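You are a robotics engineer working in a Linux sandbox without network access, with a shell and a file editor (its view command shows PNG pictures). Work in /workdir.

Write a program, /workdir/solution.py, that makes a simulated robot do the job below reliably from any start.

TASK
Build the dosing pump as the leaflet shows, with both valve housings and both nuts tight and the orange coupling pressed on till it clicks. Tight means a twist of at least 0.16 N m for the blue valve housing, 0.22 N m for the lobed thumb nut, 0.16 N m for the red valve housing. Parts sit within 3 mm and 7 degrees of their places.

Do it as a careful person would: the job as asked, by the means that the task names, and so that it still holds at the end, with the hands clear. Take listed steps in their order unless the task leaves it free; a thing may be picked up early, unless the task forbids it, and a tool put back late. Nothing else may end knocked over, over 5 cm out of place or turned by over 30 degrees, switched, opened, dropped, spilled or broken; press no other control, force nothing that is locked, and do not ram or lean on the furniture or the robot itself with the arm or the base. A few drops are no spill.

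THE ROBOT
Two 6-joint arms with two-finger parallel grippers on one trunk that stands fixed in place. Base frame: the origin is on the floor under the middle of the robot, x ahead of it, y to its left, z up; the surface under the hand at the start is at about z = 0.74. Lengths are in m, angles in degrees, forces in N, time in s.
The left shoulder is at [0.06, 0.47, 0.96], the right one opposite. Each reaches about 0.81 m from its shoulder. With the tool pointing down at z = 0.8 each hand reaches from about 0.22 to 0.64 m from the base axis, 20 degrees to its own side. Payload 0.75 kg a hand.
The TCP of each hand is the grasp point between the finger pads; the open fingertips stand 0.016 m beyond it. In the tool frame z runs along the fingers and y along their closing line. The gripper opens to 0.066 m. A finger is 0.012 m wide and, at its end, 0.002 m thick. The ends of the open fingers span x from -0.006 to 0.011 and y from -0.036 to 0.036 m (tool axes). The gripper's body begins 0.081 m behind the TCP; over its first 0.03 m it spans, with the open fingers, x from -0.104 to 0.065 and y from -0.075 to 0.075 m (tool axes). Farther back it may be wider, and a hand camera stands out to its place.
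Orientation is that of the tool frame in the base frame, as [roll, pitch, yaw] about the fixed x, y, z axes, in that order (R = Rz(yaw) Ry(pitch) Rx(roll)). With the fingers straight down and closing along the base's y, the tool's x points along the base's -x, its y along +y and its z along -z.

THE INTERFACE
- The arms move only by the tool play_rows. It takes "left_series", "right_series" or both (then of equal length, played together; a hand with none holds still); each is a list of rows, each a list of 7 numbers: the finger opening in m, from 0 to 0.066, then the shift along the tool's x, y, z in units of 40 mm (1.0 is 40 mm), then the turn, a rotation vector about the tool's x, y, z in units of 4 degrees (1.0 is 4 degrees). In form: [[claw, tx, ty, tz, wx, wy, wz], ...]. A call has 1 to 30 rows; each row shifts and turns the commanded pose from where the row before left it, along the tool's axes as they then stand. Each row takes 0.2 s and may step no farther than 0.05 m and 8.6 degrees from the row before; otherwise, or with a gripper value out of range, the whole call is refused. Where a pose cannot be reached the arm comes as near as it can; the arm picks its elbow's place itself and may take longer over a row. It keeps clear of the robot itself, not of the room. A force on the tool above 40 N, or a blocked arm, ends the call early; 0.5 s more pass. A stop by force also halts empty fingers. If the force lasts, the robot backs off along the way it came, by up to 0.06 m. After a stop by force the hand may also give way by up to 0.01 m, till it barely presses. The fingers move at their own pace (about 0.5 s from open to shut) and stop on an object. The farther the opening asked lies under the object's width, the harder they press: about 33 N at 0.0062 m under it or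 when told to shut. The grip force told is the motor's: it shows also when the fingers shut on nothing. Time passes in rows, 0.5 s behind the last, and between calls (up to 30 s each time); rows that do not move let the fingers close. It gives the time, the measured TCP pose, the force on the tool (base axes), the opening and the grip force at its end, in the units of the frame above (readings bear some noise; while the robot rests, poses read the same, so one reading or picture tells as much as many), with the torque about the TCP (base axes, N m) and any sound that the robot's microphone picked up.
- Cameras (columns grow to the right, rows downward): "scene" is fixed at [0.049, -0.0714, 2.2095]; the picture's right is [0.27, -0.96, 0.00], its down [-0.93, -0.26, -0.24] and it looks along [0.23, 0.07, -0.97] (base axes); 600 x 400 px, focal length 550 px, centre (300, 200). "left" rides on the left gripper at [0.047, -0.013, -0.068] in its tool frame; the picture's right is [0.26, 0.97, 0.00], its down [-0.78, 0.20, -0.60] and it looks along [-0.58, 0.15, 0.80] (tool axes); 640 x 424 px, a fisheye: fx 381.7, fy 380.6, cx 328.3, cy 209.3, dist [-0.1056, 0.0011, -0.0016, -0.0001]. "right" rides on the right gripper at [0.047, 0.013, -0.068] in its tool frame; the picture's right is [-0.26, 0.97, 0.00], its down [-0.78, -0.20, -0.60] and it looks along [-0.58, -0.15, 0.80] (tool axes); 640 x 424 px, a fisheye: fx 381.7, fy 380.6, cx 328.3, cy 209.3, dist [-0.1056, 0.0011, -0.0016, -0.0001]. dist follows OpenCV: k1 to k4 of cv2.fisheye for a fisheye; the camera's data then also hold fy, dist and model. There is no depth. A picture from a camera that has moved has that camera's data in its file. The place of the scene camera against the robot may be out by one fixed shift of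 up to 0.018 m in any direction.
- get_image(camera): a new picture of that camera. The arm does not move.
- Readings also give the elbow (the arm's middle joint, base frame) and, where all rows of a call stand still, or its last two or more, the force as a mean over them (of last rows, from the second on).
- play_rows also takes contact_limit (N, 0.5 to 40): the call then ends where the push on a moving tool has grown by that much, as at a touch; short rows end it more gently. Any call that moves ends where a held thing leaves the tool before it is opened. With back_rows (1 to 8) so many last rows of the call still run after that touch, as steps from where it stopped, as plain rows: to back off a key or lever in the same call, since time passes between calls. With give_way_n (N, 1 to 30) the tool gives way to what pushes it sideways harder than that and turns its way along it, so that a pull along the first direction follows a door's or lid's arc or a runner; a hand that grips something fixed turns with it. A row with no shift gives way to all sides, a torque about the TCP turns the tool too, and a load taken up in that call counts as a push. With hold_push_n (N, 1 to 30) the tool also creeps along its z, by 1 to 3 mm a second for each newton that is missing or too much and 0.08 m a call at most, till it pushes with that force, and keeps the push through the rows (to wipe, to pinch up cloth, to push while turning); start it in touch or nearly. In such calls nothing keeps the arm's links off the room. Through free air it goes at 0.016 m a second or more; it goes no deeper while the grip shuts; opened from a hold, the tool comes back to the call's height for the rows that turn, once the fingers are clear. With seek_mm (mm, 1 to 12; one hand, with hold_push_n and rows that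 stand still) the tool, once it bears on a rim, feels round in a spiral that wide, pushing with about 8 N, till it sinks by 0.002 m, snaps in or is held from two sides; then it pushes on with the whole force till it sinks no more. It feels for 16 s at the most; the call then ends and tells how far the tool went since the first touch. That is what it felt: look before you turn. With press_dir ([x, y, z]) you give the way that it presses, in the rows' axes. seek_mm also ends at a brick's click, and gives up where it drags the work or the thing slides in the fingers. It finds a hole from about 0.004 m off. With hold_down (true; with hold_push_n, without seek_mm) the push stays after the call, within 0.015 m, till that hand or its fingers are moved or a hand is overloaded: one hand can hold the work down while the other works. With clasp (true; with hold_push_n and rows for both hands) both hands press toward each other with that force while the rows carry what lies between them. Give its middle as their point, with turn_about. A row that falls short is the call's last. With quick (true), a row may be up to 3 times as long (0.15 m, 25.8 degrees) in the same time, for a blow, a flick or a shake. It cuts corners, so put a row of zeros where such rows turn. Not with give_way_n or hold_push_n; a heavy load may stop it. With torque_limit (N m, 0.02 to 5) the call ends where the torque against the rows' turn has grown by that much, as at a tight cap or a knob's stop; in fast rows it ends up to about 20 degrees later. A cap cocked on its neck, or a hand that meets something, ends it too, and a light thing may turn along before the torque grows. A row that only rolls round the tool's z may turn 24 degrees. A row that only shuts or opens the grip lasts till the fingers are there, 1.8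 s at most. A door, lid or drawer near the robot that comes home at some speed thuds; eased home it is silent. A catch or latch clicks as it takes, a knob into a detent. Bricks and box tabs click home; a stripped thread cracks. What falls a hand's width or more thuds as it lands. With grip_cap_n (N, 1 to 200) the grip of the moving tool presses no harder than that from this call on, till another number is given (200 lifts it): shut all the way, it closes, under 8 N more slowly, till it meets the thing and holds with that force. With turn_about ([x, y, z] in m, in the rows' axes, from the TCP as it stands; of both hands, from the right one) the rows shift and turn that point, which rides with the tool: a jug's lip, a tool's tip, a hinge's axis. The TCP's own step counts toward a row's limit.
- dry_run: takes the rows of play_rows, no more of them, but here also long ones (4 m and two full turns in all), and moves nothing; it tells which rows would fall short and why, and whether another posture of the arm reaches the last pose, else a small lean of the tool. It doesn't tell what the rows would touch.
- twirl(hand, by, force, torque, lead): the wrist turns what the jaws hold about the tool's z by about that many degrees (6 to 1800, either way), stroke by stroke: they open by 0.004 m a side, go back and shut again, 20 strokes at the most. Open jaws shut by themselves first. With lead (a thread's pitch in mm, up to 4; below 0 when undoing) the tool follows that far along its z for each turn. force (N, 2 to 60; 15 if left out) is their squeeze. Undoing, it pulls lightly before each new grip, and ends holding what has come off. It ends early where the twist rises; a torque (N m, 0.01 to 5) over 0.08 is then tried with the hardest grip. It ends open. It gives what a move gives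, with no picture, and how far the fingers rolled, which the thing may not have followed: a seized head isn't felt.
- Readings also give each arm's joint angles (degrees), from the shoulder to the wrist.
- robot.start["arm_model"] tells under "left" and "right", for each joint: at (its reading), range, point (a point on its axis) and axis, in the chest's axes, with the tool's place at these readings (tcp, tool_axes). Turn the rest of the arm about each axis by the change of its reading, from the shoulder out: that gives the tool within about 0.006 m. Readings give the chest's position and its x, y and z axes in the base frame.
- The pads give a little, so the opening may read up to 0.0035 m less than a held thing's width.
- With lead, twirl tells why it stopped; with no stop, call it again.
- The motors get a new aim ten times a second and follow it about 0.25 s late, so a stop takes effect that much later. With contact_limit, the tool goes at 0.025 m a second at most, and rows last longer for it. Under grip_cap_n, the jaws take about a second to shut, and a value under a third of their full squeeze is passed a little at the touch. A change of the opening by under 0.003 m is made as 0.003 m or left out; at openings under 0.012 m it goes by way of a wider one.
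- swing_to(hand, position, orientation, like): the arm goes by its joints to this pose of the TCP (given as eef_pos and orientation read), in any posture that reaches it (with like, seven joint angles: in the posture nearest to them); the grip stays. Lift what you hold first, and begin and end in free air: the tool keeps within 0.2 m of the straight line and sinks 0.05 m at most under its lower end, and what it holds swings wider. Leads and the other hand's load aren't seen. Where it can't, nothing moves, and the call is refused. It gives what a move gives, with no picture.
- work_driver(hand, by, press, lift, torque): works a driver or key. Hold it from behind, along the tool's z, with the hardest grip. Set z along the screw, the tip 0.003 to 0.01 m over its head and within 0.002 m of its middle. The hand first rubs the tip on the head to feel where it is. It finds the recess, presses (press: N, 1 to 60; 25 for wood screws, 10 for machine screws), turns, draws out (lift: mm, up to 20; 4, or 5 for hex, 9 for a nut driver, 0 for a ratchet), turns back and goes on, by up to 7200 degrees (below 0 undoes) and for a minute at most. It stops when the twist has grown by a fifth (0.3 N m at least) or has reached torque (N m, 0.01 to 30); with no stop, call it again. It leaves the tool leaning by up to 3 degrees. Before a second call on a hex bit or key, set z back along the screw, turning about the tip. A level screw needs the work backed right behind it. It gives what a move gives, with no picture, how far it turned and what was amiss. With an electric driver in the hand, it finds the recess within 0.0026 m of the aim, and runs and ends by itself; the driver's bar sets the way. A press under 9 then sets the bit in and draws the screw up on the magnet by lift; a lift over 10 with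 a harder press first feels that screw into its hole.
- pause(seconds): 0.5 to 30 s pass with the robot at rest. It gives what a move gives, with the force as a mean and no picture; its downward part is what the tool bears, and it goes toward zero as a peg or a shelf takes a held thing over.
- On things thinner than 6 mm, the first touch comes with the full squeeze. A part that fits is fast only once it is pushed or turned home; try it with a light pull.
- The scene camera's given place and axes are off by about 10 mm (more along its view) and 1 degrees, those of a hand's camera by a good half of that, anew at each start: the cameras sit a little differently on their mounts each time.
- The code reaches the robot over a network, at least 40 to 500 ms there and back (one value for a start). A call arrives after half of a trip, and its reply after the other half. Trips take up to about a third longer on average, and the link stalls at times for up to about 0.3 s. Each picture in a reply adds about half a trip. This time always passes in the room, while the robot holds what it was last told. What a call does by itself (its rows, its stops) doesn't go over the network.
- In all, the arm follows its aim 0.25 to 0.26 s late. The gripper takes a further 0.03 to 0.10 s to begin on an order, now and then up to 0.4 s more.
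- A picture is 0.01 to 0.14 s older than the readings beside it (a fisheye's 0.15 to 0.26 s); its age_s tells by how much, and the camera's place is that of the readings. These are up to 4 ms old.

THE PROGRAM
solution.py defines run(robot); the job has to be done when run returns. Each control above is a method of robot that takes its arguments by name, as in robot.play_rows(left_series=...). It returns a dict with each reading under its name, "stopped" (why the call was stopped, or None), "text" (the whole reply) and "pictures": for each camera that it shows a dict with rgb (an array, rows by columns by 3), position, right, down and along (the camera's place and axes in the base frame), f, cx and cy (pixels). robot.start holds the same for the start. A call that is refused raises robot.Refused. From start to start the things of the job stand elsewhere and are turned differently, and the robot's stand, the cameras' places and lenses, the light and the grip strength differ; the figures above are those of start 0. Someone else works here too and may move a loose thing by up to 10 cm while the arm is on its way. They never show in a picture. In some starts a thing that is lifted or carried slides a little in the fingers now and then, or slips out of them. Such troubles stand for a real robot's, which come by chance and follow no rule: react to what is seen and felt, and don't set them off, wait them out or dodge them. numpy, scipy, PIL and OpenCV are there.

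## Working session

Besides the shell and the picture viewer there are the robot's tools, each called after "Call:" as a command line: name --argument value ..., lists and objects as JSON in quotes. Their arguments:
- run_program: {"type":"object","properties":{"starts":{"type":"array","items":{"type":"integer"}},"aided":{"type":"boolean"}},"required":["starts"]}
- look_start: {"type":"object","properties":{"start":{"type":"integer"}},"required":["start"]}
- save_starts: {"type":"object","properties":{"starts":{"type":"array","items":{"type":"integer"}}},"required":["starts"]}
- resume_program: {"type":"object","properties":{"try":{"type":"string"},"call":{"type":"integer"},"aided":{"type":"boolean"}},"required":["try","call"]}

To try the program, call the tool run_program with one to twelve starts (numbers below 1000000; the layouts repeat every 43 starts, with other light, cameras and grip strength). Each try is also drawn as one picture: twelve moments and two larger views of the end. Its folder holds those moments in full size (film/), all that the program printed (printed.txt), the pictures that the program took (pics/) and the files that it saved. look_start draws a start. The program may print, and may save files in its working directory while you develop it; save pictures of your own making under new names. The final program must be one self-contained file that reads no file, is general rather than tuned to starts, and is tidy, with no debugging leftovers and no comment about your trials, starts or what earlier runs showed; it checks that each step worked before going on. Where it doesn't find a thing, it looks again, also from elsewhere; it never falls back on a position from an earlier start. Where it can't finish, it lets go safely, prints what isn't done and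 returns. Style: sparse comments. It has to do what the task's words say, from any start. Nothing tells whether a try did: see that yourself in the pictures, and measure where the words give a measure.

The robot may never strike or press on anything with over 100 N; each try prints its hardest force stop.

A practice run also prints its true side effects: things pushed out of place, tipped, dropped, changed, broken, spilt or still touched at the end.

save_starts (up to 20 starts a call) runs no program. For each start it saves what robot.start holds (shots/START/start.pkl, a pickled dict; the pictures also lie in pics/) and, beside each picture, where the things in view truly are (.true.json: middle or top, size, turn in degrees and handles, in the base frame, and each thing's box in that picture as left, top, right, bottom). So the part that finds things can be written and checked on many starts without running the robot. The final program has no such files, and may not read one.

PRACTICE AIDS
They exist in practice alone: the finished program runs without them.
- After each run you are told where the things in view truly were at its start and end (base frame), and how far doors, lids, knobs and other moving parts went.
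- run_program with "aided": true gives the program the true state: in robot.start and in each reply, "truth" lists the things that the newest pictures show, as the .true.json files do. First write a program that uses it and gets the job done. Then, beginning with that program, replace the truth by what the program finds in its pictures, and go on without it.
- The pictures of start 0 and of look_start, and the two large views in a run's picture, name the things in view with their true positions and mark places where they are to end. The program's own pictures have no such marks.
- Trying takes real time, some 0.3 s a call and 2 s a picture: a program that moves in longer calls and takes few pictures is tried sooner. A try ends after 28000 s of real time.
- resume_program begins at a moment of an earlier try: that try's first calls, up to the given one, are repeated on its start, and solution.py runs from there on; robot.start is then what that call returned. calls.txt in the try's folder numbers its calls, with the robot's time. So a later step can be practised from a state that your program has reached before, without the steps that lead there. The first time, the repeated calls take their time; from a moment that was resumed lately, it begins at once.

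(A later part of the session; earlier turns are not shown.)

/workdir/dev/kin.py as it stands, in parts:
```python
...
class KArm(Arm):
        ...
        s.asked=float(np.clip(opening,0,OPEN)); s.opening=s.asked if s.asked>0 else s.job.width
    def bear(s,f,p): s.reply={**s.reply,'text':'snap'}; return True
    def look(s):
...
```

```bash
cd /workdir; sed -n 261,781p src/h_job.py
```

```text
            probe = Body(body.kind, shifted(body.pose, rise * UP))
            doubt = np.array([0.5, 0.5, 1.5, 0.002, 0.002, 0.1])
            sight = fit([view], probe, doubt, self.around(body), (6, 4, 2.5))[0]
            found.append((sight.support(probe.pose) - 0.004 * rise, probe.pose))
        support, pose = max(found, key=lambda f: f[0])
        note('  gauge', body.kind, 'support %.2f' % support, gap(body.pose, pose)[:3].round(1), 'z %.1f' % (pose[2, 3] - self.base.pose[2, 3]), 'own %.2f' % Patch(view, body).own)
        return pose[2, 3] - body.pose[2, 3], support


class Job(Bench):
    def __init__(self, robot):
        super().__init__(robot)
        self.todo = {kind: list(step[0]) for kind, step in STEPS.items()}

    # Taking and carrying

    def pick(self, body, move):
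        arm, (width, _, squeeze) = move.arm, GRIPS[body.kind]
        for _ in range(3):
            self.go(arm, shifted(plain(body) @ move.grip, hover(body.kind, body.pose) * UP), min(width + 20, OPEN))
            view, was = self.look(arm), body.pose
            support, score = self.confirm(view, body, 7 if body.kind == 'piston' else 12), Patch(view, body).score
            note('  look', body.kind, 'support %.2f' % support, 'patch %.2f' % score, gap(was, body.pose)[:2].round(1), 'tilt %.0f' % (arm.tilt / DEG), (arm.joints / DEG).round())
            if support < (0.25 if score > 0.6 else 0.36):
                snap('gone', view, self.bodies)
                self.lose(body)
                raise Trouble(f'the {NAMES[body.kind]} is no longer there')
            if length(gap(was, body.pose)[:2]) < 6:
                break
        goal = plain(body) @ move.grip
        body.tried.append((arm, goal[:3, :3]))
        arm.approach(goal, move.pad)
        note('  approach', len(arm.trace), arm.trace[-1]); arm.trace = []
        if length(gap(arm.pose, goal)[:3]) > 5:
            raise Trouble(f'the fingers did not get round the {NAMES[body.kind]}')
        arm.grip(0, grip_cap_n=squeeze)
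        view, was = self.look(arm), body.pose
        support = self.confirm(view, body, 3)
        arm.traced = Traced(view, body, self.around(body))
        arm.hold(body, view.tool)
        arm.first_grasp = arm.grasp
        note('  shut %.1f' % arm.opening, arm.reply[arm.name + '_gripper_force'], 'support %.2f' % support, gap(was, body.pose)[:2].round(1), apply(arm.grasp, [0, 0, GRIPS[body.kind][1]]).round(1))
        snap('shut', view, self.bodies)
        arm.rise(25)
        self.check_hold(arm)

    def check_hold(self, arm):
        """Finds how the held thing sits in the fingers now."""
        view, body = self.look(arm), arm.held
        if not grips(arm, body):
            snap('lost', view, self.bodies)
            raise Trouble(f'the {NAMES[body.kind]} is not in the fingers')
        hinge = frame(apply(view.tool, pad(body.kind)), rot_z(arm.azimuth) @ rot([np.arcsin(view.tool[2, 1]), 0, 0]))
        most = body.shape.height - GRIPS[body.kind][1] + 4
        favour, support, body.pose = track(view, Body(body.kind, body.pose, arm.traced), self.around(body), hinge, most)
        d = gap(arm.grasp, inv(view.tool) @ body.pose)
        note('  hold %.1f' % arm.opening, 'n', len(arm.traced.P), 'support %.2f fav %.2f' % (support, favour), d[:3].round(1), (d[3:] / DEG).round(1), 'est lean %.1f foot' % (lean(body.pose) / DEG), body.pose[:3, 3].round(1))
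        if favour > 0.33 or support < 0.5:
            snap('slid', view, self.bodies)
        arm.hold(body, view.tool)
        return view

    def let_go(self, arm, body):
        arm.held = None
        arm.relax()
        arm.grip(GRIPS[body.kind][0] + 9)

    def goal(self, arm, site):
        """The thing's pose at the site that suits the hand's grip on it, and how far short of it the fingers get."""
        for short in (0, 1.5, 3, 4.5, 6):
            cost, spin = site.best(arm, shifted(inv(arm.grasp), short * site.pose[2, :3]))
            if cost < np.inf:
                return site.pose @ frame(R=rot_z(spin)), short
        raise Trouble(f'the {NAMES[arm.held.kind]} sits badly in the fingers')

    def set_down(self, arm, site):
        body, (goal, _) = arm.held, self.goal(arm, site)
        self.go(arm, shifted(goal, 25 * UP) @ inv(arm.grasp))
        view, there = self.check_hold(arm), Body(body.kind, goal)
        P = np.vstack([at_height(ring(r) + there.middle[:2], TABLE) for r in np.arange(6, body.shape.radius + 14, 4)])
        bare = view.pick(view.colour['mat'], view.project(P[view.shows(P, self.bodies)]))
        note('  bare %.2f of %d' % (bare.mean() if len(bare) else -1, len(bare)))
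        if (~bare).sum() < 0.2 * len(bare) + 8:
            arm.approach(shifted(goal, UP) @ inv(arm.grasp), arm.grasp[:3, 3], 2.5); arm.trace = []
            arm.press(1, rows=3)
        note('  touch', where(self, arm, goal))
        off = gap(goal, arm.pose @ arm.grasp)[:3]
        if off[2] > 6:
            snap('taken', view, self.bodies)
            self.taken.append(there)
            arm.rise(25)
            raise Trouble(f'the place for the {NAMES[body.kind]} is not free')
        body.pose = shifted(goal, off * [1, 1, 0])
        self.let_go(arm, body)
        arm.rise(hover(body.kind, body.pose))

    def put_back(self, arm):
        body = arm.held
        room = Room(self.ground, self.around(body) + self.taken)
        for site in sum(open_sites(room, body, body.middle, [arm.side]), []):
            if site.best(arm, shifted(inv(arm.grasp), 4 * site.pose[2, :3]))[0] < 30:
                return self.set_down(arm, site)
        raise Trouble(f'no room to put the {NAMES[body.kind]} down')

    def drag_base(self, shift):
        boss = Body('boss', self.spot(0, DECK))
        for _ in range(4):
            site = self.start(boss, self.room())
            if not self.unblock(site):
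                break
        move = Move(self.arms, site, site)
        if move.cost == np.inf:
            raise Trouble('the base cannot be gripped')
        arm, (width, _, squeeze) = move.arm, GRIPS['boss']
        for _ in range(2):
            self.go(arm, shifted(self.spot(0, DECK) @ move.grip, 30 * UP), width + 16)
            if self.find_base(arm, self.look(arm)):
                break
        arm.approach(self.spot(0, DECK) @ move.grip, move.pad); arm.trace = []
        arm.grip(0, grip_cap_n=squeeze)
        start = arm.pose
        if grips(arm, boss):
            arm.tow(shift)
        note('DRAG', shift.round(), arm.name, arm.opening, gap(start, arm.pose)[:3].round(1), arm.force)
        self.move_base(shifted(self.base.pose, gap(start, arm.pose)[:3] * [1, 1, 0]))
        self.let_go(arm, boss)
        arm.rise(30)
        self.find_base(arm, self.look(arm))

    # Choosing what to take, and making room

    def foreseen(self, kind):
        """The parts on the base as they will be when the things of this kind have been fitted."""
        return [Body(k, self.spot(y, STEPS[k][1])) for k in KINDS[:KINDS.index(kind) + 1] for y in self.todo[k]]

    def site(self, kind, y, room):
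        _, home, _, clear = STEPS[kind]
        return Site(kind, self.spot(y, home), room, clear - home)

    def start(self, body, room):
        return Site(body.kind, plain(body), room, shunned=body.tried)

    def ease(self, body, others):
        return self.start(body, Room(self.ground, others)).ease(self.arms)

    def ease_at(self, body, kind):
        """How hard the thing will be to get at during the step for this kind."""
        waiting = [b for b in self.loose if b is not body and KINDS.index(b.kind) >= KINDS.index(kind)]
        return self.ease(body, waiting + self.around(*self.loose) + self.foreseen(kind))

    def relay(self, body, move):
        note('RELAY', body.kind, move.arm.name, 'cost %.1f' % move.cost, 'at', body.middle.round(), 'to', move.site.pose[:3, 3].round(), 'lean %.0f' % (lean(move.site.pose) / DEG))
        self.pick(body, move)
        self.set_down(move.arm, move.site)
        body.tried = []

    def stow(self, body, *shunned):
        """Moves a thing to an open place, neither before the base nor by the shunned; tells whether there was a way."""
        goal = self.site(body.kind, STEPS[body.kind][0][0], self.room(*self.loose, *self.fitted))
        kept_free = [Body('base', self.origin @ frame((-x, 0, 0))) for x in (0, 60, 120)]
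        room = Room(self.ground, self.bodies + self.foreseen(body.kind) + kept_free + list(shunned))
        move = first_move(self.arms, body, self.start(body, self.room(body)), goal, room, False)
        if move:
            self.relay(body, move)
        return move is not None

    def unblock(self, site, *without):
        """Moves the loose thing that is most in the hand's way at a site; tells whether one was."""
        def ease(*gone):
            return site.among(self.room(*without, *gone)).ease(self.arms)

        now = ease()
        if now < 13 or not ease(*self.loose) < now - 4:
            return False
        near = sorted((b for b in self.loose if b not in without), key=lambda b: length(b.middle - site.pose[:3, 3]))[:6]
        near.sort(key=lambda b: (ease(b), -ease(*(other for other in self.loose if other is not b))))
        return any(self.stow(b) for b in near[:3])

    def make_way(self, body):
        """Moves a neighbour, or else the bare base, that keeps the hand from a thing."""
        if self.ease(body, self.around(*self.loose)) < np.inf:
            return self.unblock(self.start(body, self.room(body)), body)
        if not self.todo['seal']:
            return False
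        options, bench = [], Room(self.ground, [body])
        for size, angle in product((20, 35, 50, 65), np.arange(90, 271, 22.5) * DEG):
            shift = size * rot_z(angle)[:, 0]
            way = [Body('base', shifted(self.base.pose, t * shift)) for t in (0.5, 1)]
            if not bench.meets(way):
                swept = Room(np.zeros_like(self.ground), way)
                blockers = [b for b in self.loose if b is not body and swept.meets([b])]
                cost = self.ease(body, way[1:] + self.fitted) + size / 20 + 3 * len(blockers)
                options.append((cost, shift, way, blockers))
        cost, shift, way, blockers = min(options, key=front, default=(np.inf, None, None, None))
        if cost == np.inf or not all(self.stow(b, *way) for b in blockers):
            return False
        self.drag_base(shift)
        self.stow(body)
        return True

    def clear_ahead(self, kind):
        """Moves the parts to open places that would be hard to get at once the pump has grown by this step."""
        for body in list(self.loose):
            for _ in range(3):
                if self.ease_at(body, body.kind) < 13:
                    break
                now = self.ease(body, self.around(body))
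                if any(self.ease_at(body, k) < now - 1 for k in KINDS[KINDS.index(kind):KINDS.index(body.kind) + 1]):
                    break
                if self.stow(body) or now < np.inf or not self.make_way(body):
                    break
        back = gap(self.base.pose, self.origin)[:3] * [1, 1, 0]
        if length(back) > 36 and self.todo['seal']:
            self.drag_base(back - 25 * unit(back))

    def fetch(self, kind):
        """Picks up a thing of this kind, handing it across the bench if need be; tells the move and its place."""
        places = self.todo[kind]
        for _ in range(8):
            if not any(b.kind == kind for b in self.loose):
                self.loose.append(self.look_for(kind, self.base.middle, self.bodies))
            stock = [b for b in self.loose if b.kind == kind]
            starts, sites = [self.start(b, self.room(b)) for b in stock], [self.site(kind, y, self.room(*stock)) for y in places]
            cost = np.array([[min(Move(self.arms, start, site).cost, 25) for site in sites] for start in starts])
            i, j = min(zip(*linear_sum_assignment(cost)), key=lambda pair: cost[pair])
            body = stock[i]
            if cost[i, j] > 14 and self.unblock(sites[j], body):
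                continue
            move = first_move(self.arms, body, starts[i], sites[j], self.room(body))
            if move is None:
                if not self.make_way(body):
                    break
            elif move.site is sites[j]:
                note('MOVE', kind, move.arm.name, 'cost %.1f' % move.cost, 'at', body.middle.round(), 'to', move.site.pose[:3, 3].round())
                self.pick(body, move)
                return move, places[j]
            else:
                self.relay(body, move)
        raise Trouble(f'no way to bring the {NAMES[kind]} to its place')

    # Fitting

    def insert(self, arm, place, short):
        """Lowers the held thing into its place on the base."""
        kind = arm.held.kind
        _, home, entry, clear = STEPS[kind]

        def tool_at(z, aside=(0, 0)):
            return shifted(self.base.pose @ place, np.r_[aside, z - home]) @ inv(arm.grasp)

        top = clear + 16
        self.go(arm, tool_at(top))
        for aside in ((0, 0), (0, 0), (1.3, 0), (0, 1.3), (-1.3, 0), (0, -1.3))[:6 if kind in SCREWED else 4]:
            view, before = self.check_hold(arm), self.base.pose
            if not self.find_base(arm, view) or length(gap(before, self.base.pose)[:2]) > 8:
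                self.go(arm, tool_at(top))
                self.check_hold(arm)
            slid = gap(*(T @ frame(GRIPS[kind][1] * UP) for T in (arm.first_grasp, arm.grasp)))
            if length(slid[:3]) > 7 or length(slid[3:]) > 9 * DEG:
                raise Trouble(f'the {NAMES[kind]} has slid in the fingers')
            for z in sorted({clear, entry}, reverse=True):
                if z < top:
                    ok = arm.approach(tool_at(z + 2 + short * (z < home), aside), arm.grasp[:3, 3], 0.8)
                    note('  approach', ok, len(arm.trace), where(self, arm, self.base.pose @ place)); arm.trace = []
            if not grips(arm, arm.held):
                raise Trouble(f'the {NAMES[kind]} is not in the fingers')
            if entry < home or self.lower(arm, shifted(self.base.pose @ place, short * UP), entry - home - short):
                return
            arm.rise(max(entry + 12 - self.level(arm), 12))
            top = self.level(arm) + 4
        raise Trouble(f'the {NAMES[kind]} does not go in')

    def level(self, arm):
        return (arm.pose @ arm.grasp)[2, 3] - self.base.pose[2, 3]

    def lower(self, arm, goal, depth):
        """Pushes lightly down and feels for the way in at a rim; tells whether the thing is in far enough to be let go."""
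        def off():
            return gap(goal, arm.pose @ arm.grasp)

        kind = arm.held.kind
        seeks, slack = 0 if kind == 'nut' else 2, SLACK.get(kind, np.clip(depth / 3, 1.6, 2.5))
        while off()[2] > slack:
            before = off()[2]
            arm.press(3, rows=int(np.clip(before / 3 + 4, 4, 16)))
            note('  press', where(self, arm, goal))
            if off()[2] > max(slack, before - 3):
                if not seeks:
                    return off()[2] < depth - 10
                arm.press(4, seek_mm=3)
                note('  seek', where(self, arm, goal))
                seeks, slack = seeks - 1, max(slack, min(0.75 * depth, 2.8))
            if length(off()[:2]) > (2.4 if kind == 'nut' else 4.5 if off()[2] > depth - 4 else 8):
                return off()[2] < depth - 10
            if off()[2] <= slack:
                view = self.check_hold(arm)
                snap('in', view, self.bodies)
        return length(off()[3:5]) < 8 * DEG

    def stroke(self, arm, body, angle, near):
        """Turns the gripped thing on, in small steps once it is near tight; tells the greatest twist."""
        start, twist, tight = arm.azimuth, 0.0, TIGHT[body.kind]
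        if not near:
            options = dict(hold_push_n=3, press_dir=arm.down().tolist()) if body.turned < 400 * DEG else {}
            done = arm.swing(body.middle, -angle, rest=2, torque_limit=0.25, **options)
            twist = arm.moment[2] if done else max(arm.moment[2], 0.25)
            note('  stroke %.0f' % (turn_since(arm, start) / DEG), arm.force, arm.moment, '%.1f' % arm.opening)
        if near or twist > NEAR_TIGHT:
            arm.grip(0, grip_cap_n=200)
            twist, slack = 0.0, 0
            while twist < tight and turn_since(arm, start) < angle - 3 * DEG and slack < 8:
                if not arm.swing(body.middle, -5 * DEG, rest=2):
                    break
                twist, slack = max(twist, arm.moment[2]), (slack + 1) * (arm.moment[2] < 0.15)
                note('  tighten %.1f' % (turn_since(arm, start) / DEG), arm.force, arm.moment, '%.1f' % arm.opening)
            twist *= slack < 8
        body.turned += turn_since(arm, start)
        height = max(STEPS[body.kind][1] - PITCH[body.kind] * body.turned / (2 * np.pi), RESTS[body.kind])
        body.pose = frame(np.r_[body.pose[:2, 3], self.base.pose[2, 3] + height], body.pose[:3, :3])
        return twist

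    def get_over(self, body):
        """Brings a hand over a thing that is to be turned; tells the stroke and the azimuth at which the hand is."""
        for arm, tilt, start, angle in strokes(self.arms, body, self.room(body))[:5]:
            for azimuth in start - np.arange(0, angle - 10 * DEG, 10 * DEG):
                with suppress(Trouble):
                    self.go(arm, shifted(grasp_pose(body, azimuth, tilt), hover(body.kind, body.pose) * UP), GRIPS[body.kind][0] + 9)
                    return arm, tilt, start, angle, azimuth
        raise Trouble(f'no way to get at the {NAMES[body.kind]}')

    def screw(self, body, most=np.inf, near=False):
        """Turns a thing that sits on its thread until it is tight, or has had the most turn that it is to get."""
        squeeze, rise = GRIPS[body.kind][2], hover(body.kind, body.pose)
        arm, tilt, start, angle, azimuth = self.get_over(body)
        note('  strokes', arm.name, tilt / DEG, start / DEG, angle / DEG)
        body.tight, limit = False, min(most, body.turned + 3200 * DEG)
        for _ in range(150):
            if body.turned > limit - 20 * DEG:
                break
            view = self.look(arm)
            self.locate(view)
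            snap('tw', view, self.bodies)
            goal = grasp_pose(body, azimuth, tilt)
            for _ in range(3):
                arm.approach(goal, pad(body.kind), 1.4); note('  approach', len(arm.trace), arm.trace[-1]); arm.trace = []
                if length(gap(arm.pose, goal)[:3]) < 5:
                    arm.grip(0, grip_cap_n=squeeze)
                    break
                arm.relax()
                arm.rise(10)
            if arm.asked > 0 or not grips(arm, body):
                self.let_go(arm, body)
                arm.rise(rise)
                self.inspect(arm, body)
                raise Trouble(f'the fingers did not get round the {NAMES[body.kind]}')
            twist = self.stroke(arm, body, min(angle + azimuth - start, limit - body.turned), near)
            self.let_go(arm, body)
            near, body.tight, azimuth = twist > NEAR_TIGHT, twist >= TIGHT[body.kind], start
            if body.tight:
                break
            arm.swing(body.middle, turn_since(arm, start))
        note('  tight', body.tight, 'after %.0f' % (body.turned / DEG))
        arm.rise(rise)
        self.inspect(arm, body)
        if not body.tight and limit < most:
            raise Trouble(f'the {NAMES[body.kind]} does not get tight')

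    def fasten(self, kind):
        """Clicks the coupling on, or tightens; the nuts in turn, until neither gives any more."""
        bodies = [b for b in self.fitted if b.kind == kind]
        if kind == 'coupling':
            return self.click(bodies[0])
        if kind == 'nut' and bodies[0].turned < FIRST_NUT - 30 * DEG and not bodies[0].tight:
            self.screw(bodies[0], FIRST_NUT)
        for k in range(6 * (not self.todo[kind])):
            body = bodies[-1 - k % len(bodies)]
            before = body.turned
            self.screw(body, near=body.tight)
            if len(bodies) == 1 or (k > 0 and body.turned - before < 90 * DEG):
                return

    def click(self, body):
        """Presses ever harder; as the robot stops at 40 N, later tries add the last newtons in one short shove."""
        arm, way = best_press(self.arms, body, self.room(body))
        note('  click', arm.name, np.array(way) / DEG)
        for gentle, speed in ((37, 12), (28, 12), (28, 18), (24, 24)):
            self.go(arm, shifted(press_pose(body, *way), 18 * UP))
            self.locate(self.look(arm))
            arm.grip(0, grip_cap_n=200)
            arm.approach(shifted(press_pose(body, *way), 1.5 * UP), TIP, 0.8); arm.trace = []
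            start = apply(arm.pose, TIP)
            for force in [f for f in (5, 8, 12, 16, 20, 24, 28, 31, 34, 37) if f <= gentle] + [50, 60]:
                done = arm.bear(force, TIP, speed)
                note('  click', force, (apply(arm.pose, TIP) - start).round(1), arm.force, (arm.lag / DEG))
                body.tight = any(sound in arm.reply['text'] for sound in ('snap', 'click'))
                if body.tight or not done or length(apply(arm.pose, TIP) - start) > 11:
                    break
            arm.command([arm.joints])
            arm.rise(20)
            arm.grip(OPEN)
            if body.tight:
                body.pose = self.spot(0, RESTS['coupling'])
            self.inspect(arm, body)
            if body.tight:
                return
        raise Trouble('the coupling does not click')

    def inspect(self, arm, body):
        """Makes sure that a thing is in its place, from aside too if the first look leaves doubt."""
        high = []
        for view in self.glances(arm, self.look(arm), body, self.around(body)):
            self.locate(view)
            (rise, support), own = self.gauge(view, body), Patch(view, body).own
            snap('done', view, self.bodies)
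            if support > 0.45 and own > 0.2 and rise > 3.5 and body.kind not in SCREWED + ('seal',):
                high.append(rise)
            elif own > (0.15 if body.kind == 'seal' or support > 0.4 else 1 if STOCK[body.kind][1] == 'pale' else 0.5):
                return
        self.fitted.remove(body)
        self.todo[body.kind].append(min(STEPS[body.kind][0], key=lambda y: length(self.spot(y, 0)[:3, 3] - body.middle)))
        if high:
            self.loose.append(Body(body.kind, shifted(body.pose, np.median(high) * UP)))
        else:
            self.lose(body)
        raise Trouble(f'the {NAMES[body.kind]} is not in its place')

    def start_thread(self, arm, goal):
        """Gives the held thing its first turn; a nut is then tried with a light pull."""
        body = arm.held
        body.pose, body.turned = goal, 0.0
        self.stroke(arm, body, first_stroke(arm, body, self.room(body)), False)
        note('  started', where(self, arm, goal))
        if body.kind == 'nut':
            level = self.level(arm)
            arm.press(-1, rows=4)
            note('  tug', where(self, arm, goal))
            if self.level(arm) > level + 4:
                raise Trouble('the nut has not caught its thread')

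    def install(self, kind):
        move, y = self.fetch(kind)
        arm, body = move.arm, move.arm.held
        goal, short = self.goal(arm, move.site)
        place = inv(self.base.pose) @ goal; note('  short', short)
        self.insert(arm, place, short)
        if kind in SCREWED:
            self.start_thread(arm, self.base.pose @ place)
        else:
            body.pose = self.spot(y, RESTS[kind]) if kind in ('ball', 'seal') else self.base.pose @ place
        self.loose.remove(body)
        self.fitted.append(body)
        self.todo[kind].remove(y)
        self.let_go(arm, body)
        arm.rise(hover(kind, body.pose))
        self.inspect(arm, body)

    def recover(self):
        """Frees the hands after a step has failed; what they still hold goes back on the bench."""
        for arm in self.arms:
            body = arm.held
            if body:
                arm.grip(0, rows=4)
                body.pose = arm.pose @ arm.grasp
                if grips(arm, body):
                    self.put_back(arm)
                else:
                    arm.held = None
                    self.lose(body)
            if arm.asked == 0:
                arm.relax()
                arm.grip(arm.opening + 9)
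                arm.rise(30)

    def unfinished(self, kind):
        return bool(self.todo[kind]) or (kind in FASTENED and not all(b.tight for b in self.fitted if b.kind == kind))

    def progress(self):
        return sum(1 + body.turned // (2 * np.pi) for body in self.fitted)

    def build(self):
        for kind in STEPS:
            failures, best = 0, self.progress()
            while self.unfinished(kind):
                try:
                    self.recover()
                    self.find_strays()
                    if self.todo[kind]:
                        self.clear_ahead(kind)
                        self.install(kind)
                    if kind in FASTENED:
                        self.fasten(kind)
                except Trouble as trouble:
                    note('TROUBLE', trouble)
                    failures, best = 1 + failures * (self.progress() <= best), max(best, self.progress())
                    if failures > 4 or 'to be seen' in str(trouble):
                        raise
            stage(self, kind)

    def withdraw(self):
        try:
            self.recover()
        except Trouble as trouble:
            print(f'While clearing up: {trouble}.')
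        for arm in self.arms:
            try:
                self.travel(arm, arm.true_at(arm.home()))
            except Trouble:
                arm.rise(80)


def main(job):
    try:
        if job.base is None:
            job.survey()
            stage(job, 'survey')
        job.build()
        print('The pump is built.')
    except Trouble as trouble:
        print(f'Stopped: {trouble}. Not done:', ', '.join(NAMES[kind] for kind in STEPS if job.unfinished(kind)))
    finally:
        job.withdraw()
```

```bash
cd /workdir; cat dev/wrap.py dev/m.py dev/m_drop.py dev/build.sh dev/lg.sh dev/ed.py
```

```text
import pickle,os,json,time
np.set_printoptions(precision=2,suppress=True,linewidth=200)
LOG=open('log.txt','w')
class Proxy:
    def __init__(s,r,n=0): s.r=r; s.n=n; s.start=r.start; s.Refused=r.Refused; s.t=0; s.truth=None
    def __getattr__(s,k):
        f=getattr(s.r,k)
        def g(**kw):
            if time.time()>DEADLINE: raise SystemExit('out of time')
            s.n+=1; out=f(**kw); s.t=out.get('t',s.t); s.truth=out.get('truth',s.truth)
            if k=='get_image' and s.truth: TR.write(json.dumps([s.n,s.t,s.truth])+'\n'); TR.flush()
            if k!='dry_run':
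                odd=[l[:230] for l in out['text'].split('\n') if l and not l.startswith(('left_','right_','t:','chest','truth','left joints','right joints','stops so far')) and k!='get_image']
                if odd: note('    >>',k,{a:b for a,b in kw.items() if 'series' not in a},' | '.join(odd))
            return out
        return g
PX=None
DEADLINE=float(open('/workdir/dev/deadline').read())
TR=open('truth.jsonl','w')
def note(*a): print(f'{PX.n:4d}',*a,file=LOG,flush=True)
def checkpoint(job,name):
    for a in job.arms: a.robot=None; a.reply={k:v for k,v in a.reply.items() if k!='pictures'}
    st=lambda b:(b.kind,b.pose,b.turned,b.tight)
    pickle.dump(dict(n=PX.n,job={k:v for k,v in job.__dict__.items() if k not in('arms','loose','fitted','base','missed','strays','taken')},loose=[st(b) for b in job.loose],fitted=[st(b) for b in job.fitted],base=st(job.base),
        arms=[{**a.__dict__,'traced':None,'held':job.loose.index(a.held) if a.held else None} for a in job.arms]),open(f'ck_{name}.pkl','wb'))
    for a in job.arms: a.robot=PX
    note('CHECKPOINT',name,'t',PX.t,'clock',time.strftime('%H:%M:%S'),'cpu %.0f'%time.process_time())
def mkbody(s):
    b=Body(*s[:2])
    if len(s)>2: b.turned,b.tight=s[2:]
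    return b
def restore(robot,path,n=None):
    global PX
    d=pickle.load(open(path,'rb')); PX=Proxy(robot,n or d['n']); job=Job.__new__(Job); job.__dict__.update(d['job']); job.missed=[]; job.strays=[]; job.taken=[]
    job.loose=[mkbody(b) for b in d['loose']]; job.fitted=[mkbody(b) for b in d['fitted']]; job.base=mkbody(d['base']); job.arms=[]
    for s in d['arms']:
        a=Arm.__new__(Arm); a.__dict__.update(s); a.robot=PX; a.held=None if s['held'] is None else job.loose[s['held']]; job.arms.append(a)
    if 'todo' not in d['job']:
        job.todo={k:[y for y in s[0] if not any(b.kind==k and abs((inv(job.base.pose)@b.pose)[1,3]-y)<10 for b in job.fitted)] for k,s in STEPS.items()}
        for b in job.fitted:
            z=RESTS.get(b.kind,STEPS[b.kind][1]); b.pose=shifted(b.pose,(job.base.pose[2,3]+z-b.pose[2,3])*UP)
    return job
def fresh(robot):
    global PX
    PX=Proxy(robot); note('START clock',time.strftime('%H:%M:%S')); return Job(PX)
def where(job,arm,goal):
    g=gap(goal,arm.pose@arm.grasp); return f'off {g[:3].round(1)} tilt {(g[3:]/DEG).round(1)} F {arm.force} t {PX.t}'
def draw(view,bodies):
    im=view.rgb.copy()
    for b in bodies:
        if not view.within(view.project(b.middle),-200): continue
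        P,_=b.shape.outline(apply(inv(b.pose),view.eye),5*view.scale(b.middle)); P=apply(b.pose,P); P=P[view.shows(P,[x for x in bodies if x is not b])]
        for u in view.project(P): cv2.circle(im,tuple(np.int32(np.round(u))),0,(255,0,255),-1)
    return im
def snap(name,view,bodies): cv2.imwrite(f'o_{PX.n:04d}_{name}.jpg',draw(view,bodies)[::-1,::-1,::-1],[cv2.IMWRITE_JPEG_QUALITY,92])
LONG={'valve seat':'seat','valve ball':'ball','ball cage':'cage','brass spacer':'spacer','barrel seal':'seal','pump barrel':'barrel','pump piston':'piston','rod gland':'gland','pump yoke':'yoke','stroke sleeve':'sleeve','blue valve housing':'blue','red valve housing':'red','lobed thumb nut':'nut','rod coupling':'coupling','pump block':'base'}
def truth(job):
    if PX.truth:
        b=job.base.pose[:3,3]
        note('  TRUTH',*[f"{LONG.get(t['name'],t['name'])} {(np.array(t['centre'][:2])*1000-b[:2]).round()} z{t['foot_top_z'][0]*1000-740:.0f} t{t['tilt']};" for t in PX.truth if abs(t['centre'][0]*1000-b[0])<35 and abs(t['centre'][1]*1000-b[1])<135])
SEEN=[0]
def stage(job,name):
    if PX.n>SEEN[0] and PX.t: truth(job); checkpoint(job,name)
    SEEN[0]=PX.n
def run(robot):
    main(fresh(robot))
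def run(robot):
    job=fresh(robot); job.survey(); stage(job,'survey')
    rng=np.random.default_rng(int(abs(job.base.middle[0]*1000))%9973); t0=time.time()
    kinds=['nut','cage','seat','blue','gland','coupling','piston','barrel','spacer','sleeve','red','ball','yoke','seal']
    P=np.array([3,2,2,2,2,2,2,2,1,1,1,1,.5,.5]); order=rng.choice(kinds,7,False,P/P.sum())
    for kind in order:
        try:
            job.recover(); job.find_strays()
            opts=[]
            for b in [b for b in job.loose if b.kind==kind]:
                s=job.start(b,job.room(b)); m=Move(job.arms,s,s); opts.append((m.cost,b,m))
            c,body,m=min(opts,key=front,default=(99,None,None))
            if c>16: continue
            note('MOVE',kind,m.arm.name); job.pick(body,m); arm=m.arm
            for _ in range(50):
                p=np.r_[job.base.middle[:2]+rng.uniform(-1,1,2)*[120,350],TABLE+rng.uniform(50,130)+GRIPS[kind][1]]
                T=frame(p,rot(rng.normal(0,.15,3))@arm.pose[:3,:3])
                if arm.solve(T) is not None and pose_cost(arm,T,job.room(body),laden(arm,OPEN),20)<10 and length(p[:2]-job.base.middle[:2])>130: break
            else: T=shifted(arm.pose,50*UP)
            job.go(arm,T); body.pose=arm.pose@arm.grasp; note('DROP',kind,body.pose[:3,3].round(),'lean %.0f'%(lean(body.pose)/DEG))
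            arm.held=None; arm.grip(OPEN,rows=6); job.lose(body); old=list(job.loose)
            job.last_views=[]; job.find_strays()
            new=[b for b in job.loose if b not in old and b.kind==kind]
            name={v:k for k,v in LONG.items()}[kind]
            note('RESULT',kind,[(b.middle.round().tolist(),round(lean(b.pose)/DEG),round(heading(b.pose[:,2])/DEG)) for b in new],'truth',[((np.array(t['centre'])*1000).round().tolist(),t['tilt'],t.get('turn')) for t in PX.truth if t['name']==name])
            for k,v in enumerate(job.last_views): snap(f'way{k}',v,job.bodies)
            job.last_views=[]
            for b in new:
                for _ in range(3):
                    if lean(b.pose)<.3: break
                    if not job.stow(b): note('NOWAY',kind); break
                else: note('STILL',kind,lean(b.pose))
                if b.kind in LEANS:
                    v=job.look(m.arm if not job.arms[0].asked<OPEN else job.arms[0]); snap('up',v,job.bodies)
                note('AFTER',kind,b.middle.round(),[((np.array(t['centre'])*1000).round().tolist(),t['tilt']) for t in PX.truth if t['name']==name])
        except Trouble as t: note('TROUBLE',t)
        job.__dict__.pop('last_views',None); checkpoint(job,'z'+kind)
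        if time.time()-t0>1500: break
    job.withdraw()
#!/bin/bash
# usage: build.sh [extra files...]
cd /workdir; cat src/*.py "$@" > /tmp/built.py && python3 -m py_compile /tmp/built.py && cp /tmp/built.py solution.py && cat src/*.py > dev/sol.py
#!/bin/bash
sed -e 's/.press_dir.: \[[^]]*\]//' -e 's/the commanded pose is now the measured one/REBASED/' -e 's/the \(left\|right\) tool went since the first touch/went/' -e 's/it sank and bears again, or is held from two sides/SANK/' -e 's/stopped in row \([0-9]*\) ([a-z]* hand)/stop\1/' -e 's/play_rows //' /workdir/runs/$1/log.txt | cut -c1-${2:-260}
def sub(path,a,b,n=1):
    path='/workdir/src/'+{'a':'a_geometry','b':'b_shapes','c':'c_vision','d':'d_arm','e':'e_find','f':'f_room','g':'g_plan','h':'h_job'}[path]+'.py'
    s=open(path).read(); assert s.count(a)>=1,(path,a); assert n!=1 or s.count(a)==1,('many',a); open(path,'w').write(s.replace(a,b))
def between(path,a,b,new):
    path='/workdir/src/'+{'a':'a_geometry','b':'b_shapes','c':'c_vision','d':'d_arm','e':'e_find','f':'f_room','g':'g_plan','h':'h_job'}[path]+'.py'
    s=open(path).read(); i=s.index(a); j=s.index(b,i+1) if b else len(s); open(path,'w').write(s[:i]+new+s[j:])
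```

```bash
cd /workdir/dev; sed -i 's/def bear(s,f,p):/def bear(s,f,p,speed=0):/' kin.py; echo $(( $(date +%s)+120*60 )) > deadline; ./build.sh dev/wrap.py dev/m_drop.py; (timeout 500 python3 kin.py 2 4 & timeout 500 python3 kin.py 8 14; wait)
```

```text
2 [382. -49.] 51s 1 yokeR6/-7:n0 nutR4/7:n84 nutR4/7:n106 nutR4/7:n91 nutR4/7:n92 nutR4/7:n105
8 [486.  -0.] 63s 4 pistonR5/29:n70 yokeR9/29:n0
4 [481.  -2.] 56s 2 pistonR4/29:n82 glandR7/29:n78 yokeR10/29:n0
14 [483. -52.] 56s 3 yokeR7/14:n0 nutR3/7:n91 nutR3/7:n89 nutR11/22:n97 nutR11/22:n67 nutR11/22:n90 nutR11/22:n68 nutR11/22:n67
```

```bash
cd /workdir/dev; timeout 560 python3 t_sv.py 041_start45 041_start51 2>&1 | tail -20
```

```text
041_start45 20 20 14s [(999, 'base', np.float64(0.73)), (999, 'coupling', np.float64(0.74)), (999, 'red', np.float64(0.76))] lowest [(np.float64(0.42), 'ball'), (np.float64(0.54), 'barrel'), (np.float64(0.55), 'ball')] [(999, 'base', np.float64(0.73))]
041_start51 20 20 16s [(102, 'nut', np.float64(0.78)), (999, 'base', np.float64(0.78)), (999, 'coupling', np.float64(0.7))] lowest [(np.float64(0.49), 'ball'), (np.float64(0.5), 'ball'), (np.float64(0.55), 'piston')] [(999, 'base', np.float64(0.78))]
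```

Call:
run_program --starts '[43,45,48,50,54,56]' --aided true

```text
start 43: the program ran to its end; ended at 344 s after 235 calls; force stops 0; side effects: none; picture: runs/043_start43/film.png
truly, at the start (base frame, m): valve seat middle [0.314, -0.034, 0.75], turned -112.0 degrees; valve ball middle [0.625, 0.315, 0.748], turned -26.0 degrees; ball cage middle [0.251, -0.158, 0.751], turned 132.0 degrees; brass spacer middle [0.586, -0.173, 0.745], turned 118.0 degrees; valve seat middle [0.463, 0.46, 0.75], turned 104.0 degrees; valve ball middle [0.328, -0.109, 0.748], turned 100.0 degrees; ball cage middle [0.594, 0.192, 0.751], turned -46.0 degrees; brass spacer middle [0.267, -0.231, 0.745], turned -31.0 degrees; barrel seal middle [0.598, 0.082, 0.744], turned -137.0 degrees; pump barrel middle [0.355, 0.393, 0.777], turned -92.0 degrees; pump piston middle [0.57, -0.07, 0.805], turned 78.0 degrees; rod gland middle [0.466, -0.273, 0.757], turned 128.0 degrees; pump yoke middle [0.287, -0.443, 0.745], turned 44.0 degrees; stroke sleeve middle [0.399, -0.301, 0.751], turned 3.0 degrees; blue valve housing middle [0.427, 0.316, 0.765], turned 36.0 degrees; lobed thumb nut middle [0.438, -0.411, 0.752], turned 111.0 degrees
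truly, at the end (base frame, m): valve seat middle [0.314, -0.034, 0.75], turned -112.0 degrees; valve ball middle [0.625, 0.315, 0.748], turned -26.0 degrees; ball cage middle [0.251, -0.158, 0.751], turned 132.0 degrees; brass spacer middle [0.586, -0.173, 0.745], turned 118.0 degrees; valve seat middle [0.463, 0.46, 0.75], turned 104.0 degrees; valve ball middle [0.328, -0.109, 0.748], turned 100.0 degrees; ball cage middle [0.594, 0.192, 0.751], turned -46.0 degrees; brass spacer middle [0.275, -0.313, 0.75], turned -47.0 degrees; barrel seal middle [0.598, 0.082, 0.744], turned -137.0 degrees; pump barrel middle [0.229, 0.095, 0.762], turned 2.0 degrees; pump piston middle [0.57, -0.07, 0.805], turned 78.0 degrees; rod gland middle [0.466, -0.273, 0.757], turned 128.0 degrees; pump yoke middle [0.287, -0.443, 0.745], turned 44.0 degrees; stroke sleeve middle [0.399, -0.301, 0.751], turned 3.0 degrees; blue valve housing middle [0.427, 0.316, 0.765], turned 36.0 degrees; lobed thumb nut middle [0.438, -0.411, 0.752], turned 111.0 degrees

start 45: the program ran to its end; ended at 1093 s after 906 calls; force stops 0; side effects: dp cage on the floor; picture: runs/043_start45/film.png
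truly, at the start (base frame, m): valve seat middle [0.538, 0.331, 0.75], turned 175.0 degrees; valve ball middle [0.391, 0.139, 0.748], turned -33.0 degrees; ball cage middle [0.24, 0.278, 0.751], turned 66.0 degrees; brass spacer middle [0.434, -0.212, 0.745], turned 47.0 degrees; valve seat middle [0.311, 0.288, 0.75], turned 179.0 degrees; valve ball middle [0.515, -0.033, 0.748], turned 49.0 degrees; ball cage middle [0.279, 0.183, 0.751], turned -10.0 degrees; brass spacer middle [0.55, -0.272, 0.745], turned -23.0 degrees; barrel seal middle [0.523, 0.104, 0.744], turned 59.0 degrees; pump barrel middle [0.432, 0.318, 0.777], turned -114.0 degrees; pump piston middle [0.479, 0.028, 0.805], turned -12.0 degrees; rod gland middle [0.542, -0.154, 0.757], turned -88.0 degrees; pump yoke middle [0.257, -0.471, 0.745], turned 132.0 degrees; stroke sleeve middle [0.285, -0.046, 0.751], turned -24.0 degrees; blue valve housing middle [0.405, 0.392, 0.765], turned 70.0 degrees; lobed thumb nut middle [0.246, -0.102, 0.752], turned -11.0 degrees
truly, at the end (base frame, m): valve seat middle [0.432, 0.175, 0.752], turned 44.0 degrees; valve ball middle [0.295, 0.12, 0.748], turned -33.0 degrees; brass spacer middle [0.434, -0.212, 0.745], turned 47.0 degrees; valve seat middle [0.447, 0.425, 0.75], turned -90.0 degrees; ball cage middle [0.485, 0.243, 0.751], turned 34.0 degrees; brass spacer middle [0.55, -0.272, 0.745], turned -23.0 degrees; barrel seal middle [0.523, 0.104, 0.744], turned 59.0 degrees; pump barrel middle [0.299, -0.324, 0.777], turned -169.0 degrees; pump piston middle [0.18, 0.252, 0.752], turned -4.0 degrees; rod gland middle [0.543, -0.155, 0.757], turned -88.0 degrees; pump yoke middle [0.257, -0.471, 0.745], turned 132.0 degrees; stroke sleeve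 middle [0.285, -0.046, 0.751], turned -24.0 degrees; blue valve housing middle [0.487, 0.41, 0.765], turned 132.0 degrees; lobed thumb nut middle [0.246, -0.102, 0.752], turned -11.0 degrees; red valve housing middle [0.233, 0.012, 0.761], turned -90.0 degrees; lobed thumb nut middle [0.388, -0.285, 0.752], turned 173.0 degrees

start 48: the program ran to its end; ended at 657 s after 473 calls; force stops 0; side effects: dp housing on the floor; picture: runs/043_start48/film.png
truly, at the start (base frame, m): valve seat middle [0.315, 0.058, 0.75], turned 108.0 degrees; valve ball middle [0.404, -0.158, 0.748], turned 51.0 degrees; ball cage middle [0.37, -0.046, 0.751], turned -91.0 degrees; brass spacer middle [0.609, -0.065, 0.745], turned -47.0 degrees; valve seat middle [0.398, 0.011, 0.75], turned 74.0 degrees; valve ball middle [0.588, 0.033, 0.748], turned 31.0 degrees; ball cage middle [0.342, 0.107, 0.751], turned -27.0 degrees; brass spacer middle [0.579, -0.113, 0.745], turned -118.0 degrees; barrel seal middle [0.532, 0.405, 0.744], turned -164.0 degrees; pump barrel middle [0.35, 0.288, 0.777], turned -132.0 degrees; pump piston middle [0.455, -0.398, 0.805], turned 14.0 degrees; rod gland middle [0.362, -0.502, 0.757], turned 166.0 degrees; pump yoke middle [0.329, -0.302, 0.745], turned -93.0 degrees; stroke sleeve middle [0.479, -0.477, 0.751], turned 147.0 degrees; blue valve housing middle [0.435, 0.275, 0.765], turned 180.0 degrees; lobed thumb nut middle [0.59, -0.368, 0.752], turned -90.0 degrees
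truly, at the end (base frame, m): valve seat middle [0.324, 0.094, 0.75], turned 24.0 degrees; valve ball middle [0.404, -0.158, 0.748], turned 51.0 degrees; ball cage middle [0.37, -0.046, 0.751], turned -91.0 degrees; brass spacer middle [0.609, -0.065, 0.745], turned -47.0 degrees; valve seat middle [0.398, 0.011, 0.75], turned 74.0 degrees; valve ball middle [0.588, 0.033, 0.748], turned 31.0 degrees; ball cage middle [0.344, 0.108, 0.751], turned -26.0 degrees; brass spacer middle [0.372, -0.357, 0.745], turned -129.0 degrees; barrel seal middle [0.532, 0.405, 0.744], turned -164.0 degrees; pump barrel middle [0.293, -0.137, 0.777], turned -61.0 degrees; pump piston middle [0.461, -0.348, 0.805], turned 14.0 degrees; rod gland middle [0.374, -0.268, 0.757], turned 94.0 degrees; pump yoke middle [0.328, -0.302, 0.745], turned -93.0 degrees; stroke sleeve middle [0.427, -0.337, 0.751], turned 23.0 degrees; blue valve housing middle [0.435, 0.275, 0.765], turned 180.0 degrees; lobed thumb nut middle [0.399, -0.326, 0.752], turned 24.0 degrees

start 50: the program ran to its end; ended at 587 s after 343 calls; force stops 0; side effects: none; picture: runs/043_start50/film.png
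truly, at the start (base frame, m): valve seat middle [0.314, 0.424, 0.75], turned -123.0 degrees; valve ball middle [0.492, 0.406, 0.748], turned -3.0 degrees; ball cage middle [0.295, 0.006, 0.751], turned -88.0 degrees; brass spacer middle [0.518, -0.362, 0.745], turned -75.0 degrees; valve seat middle [0.395, 0.033, 0.75], turned -69.0 degrees; valve ball middle [0.57, -0.007, 0.748], turned 75.0 degrees; ball cage middle [0.381, 0.167, 0.751], turned 108.0 degrees; brass spacer middle [0.432, -0.177, 0.745], turned 156.0 degrees; barrel seal middle [0.635, 0.118, 0.744], turned -74.0 degrees; pump barrel middle [0.437, 0.397, 0.777], turned -22.0 degrees; pump piston middle [0.402, -0.04, 0.805], turned -163.0 degrees; rod gland middle [0.568, -0.485, 0.757], turned -155.0 degrees; pump yoke middle [0.324, -0.285, 0.745], turned -112.0 degrees; stroke sleeve middle [0.518, -0.25, 0.751], turned 80.0 degrees; blue valve housing middle [0.587, 0.413, 0.765], turned 101.0 degrees; lobed thumb nut middle [0.362, -0.161, 0.752], turned 48.0 degrees
truly, at the end (base frame, m): valve seat middle [0.434, 0.124, 0.75], turned 141.0 degrees; valve ball middle [0.421, 0.338, 0.748], turned -28.0 degrees; ball cage middle [0.437, -0.005, 0.752], turned -99.0 degrees; brass spacer middle [0.518, -0.362, 0.745], turned -75.0 degrees; valve seat middle [0.395, 0.033, 0.75], turned -69.0 degrees; valve ball middle [0.57, -0.007, 0.748], turned 75.0 degrees; ball cage middle [0.381, 0.167, 0.751], turned 108.0 degrees; brass spacer middle [0.432, -0.177, 0.745], turned 156.0 degrees; barrel seal middle [0.635, 0.118, 0.744], turned -74.0 degrees; pump barrel middle [0.36, 0.224, 0.777], turned 6.0 degrees; pump piston middle [0.402, -0.04, 0.805], turned -163.0 degrees; rod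 gland middle [0.596, -0.15, 0.757], turned -163.0 degrees; pump yoke middle [0.324, -0.285, 0.745], turned -112.0 degrees; stroke sleeve middle [0.518, -0.25, 0.751], turned 80.0 degrees; blue valve housing middle [0.587, 0.413, 0.765], turned 101.0 degrees; lobed thumb nut middle [0.362, -0.16, 0.752], turned 50.0 degrees

start 54: the program ran to its end; ended at 853 s after 654 calls; force stops 0; side effects: none; picture: runs/043_start54/film.png
truly, at the start (base frame, m): valve seat middle [0.339, 0.026, 0.75], turned 86.0 degrees; valve ball middle [0.439, 0.392, 0.748], turned -36.0 degrees; ball cage middle [0.492, 0.318, 0.751], turned -147.0 degrees; brass spacer middle [0.507, -0.022, 0.745], turned -55.0 degrees; valve seat middle [0.282, 0.136, 0.75], turned -147.0 degrees; valve ball middle [0.445, 0.228, 0.748], turned -156.0 degrees; ball cage middle [0.31, 0.233, 0.751], turned -62.0 degrees; brass spacer middle [0.537, 0.127, 0.745], turned 47.0 degrees; barrel seal middle [0.549, 0.541, 0.744], turned 107.0 degrees; pump barrel middle [0.342, 0.1, 0.777], turned -169.0 degrees; pump piston middle [0.531, -0.239, 0.805], turned 103.0 degrees; rod gland middle [0.281, -0.027, 0.757], turned 25.0 degrees; pump yoke middle [0.326, -0.254, 0.745], turned -171.0 degrees; stroke sleeve middle [0.335, -0.14, 0.751], turned 31.0 degrees; blue valve housing middle [0.52, 0.418, 0.765], turned 97.0 degrees; lobed thumb nut middle [0.347, -0.364, 0.752], turned -31.0 degrees
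truly, at the end (base frame, m):

start 56: the program ran to its end; ended at 863 s after 577 calls; force stops 0; side effects: none; picture: runs/043_start56/film.png
truly, at the start (base frame, m): valve seat middle [0.465, 0.427, 0.75], turned -167.0 degrees; valve ball middle [0.386, 0.394, 0.748], turned 34.0 degrees; ball cage middle [0.252, 0.079, 0.751], turned 9.0 degrees; brass spacer middle [0.42, -0.28, 0.745], turned -16.0 degrees; valve seat middle [0.515, -0.124, 0.75], turned 116.0 degrees; valve ball middle [0.327, 0.16, 0.748], turned 39.0 degrees; ball cage middle [0.402, 0.303, 0.751], turned 122.0 degrees; brass spacer middle [0.348, 0.07, 0.745], turned -129.0 degrees; barrel seal middle [0.556, 0.304, 0.744], turned 94.0 degrees; pump barrel middle [0.576, 0.24, 0.777], turned 10.0 degrees; pump piston middle [0.524, -0.372, 0.805], turned 109.0 degrees; rod gland middle [0.329, -0.082, 0.757], turned -118.0 degrees; pump yoke middle [0.302, -0.188, 0.745], turned -159.0 degrees; stroke sleeve middle [0.43, -0.365, 0.751], turned 64.0 degrees; blue valve housing middle [0.305, 0.285, 0.765], turned 10.0 degrees; lobed thumb nut middle [0.556, -0.228, 0.752], turned -43.0 degrees
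truly, at the end (base frame, m):
```

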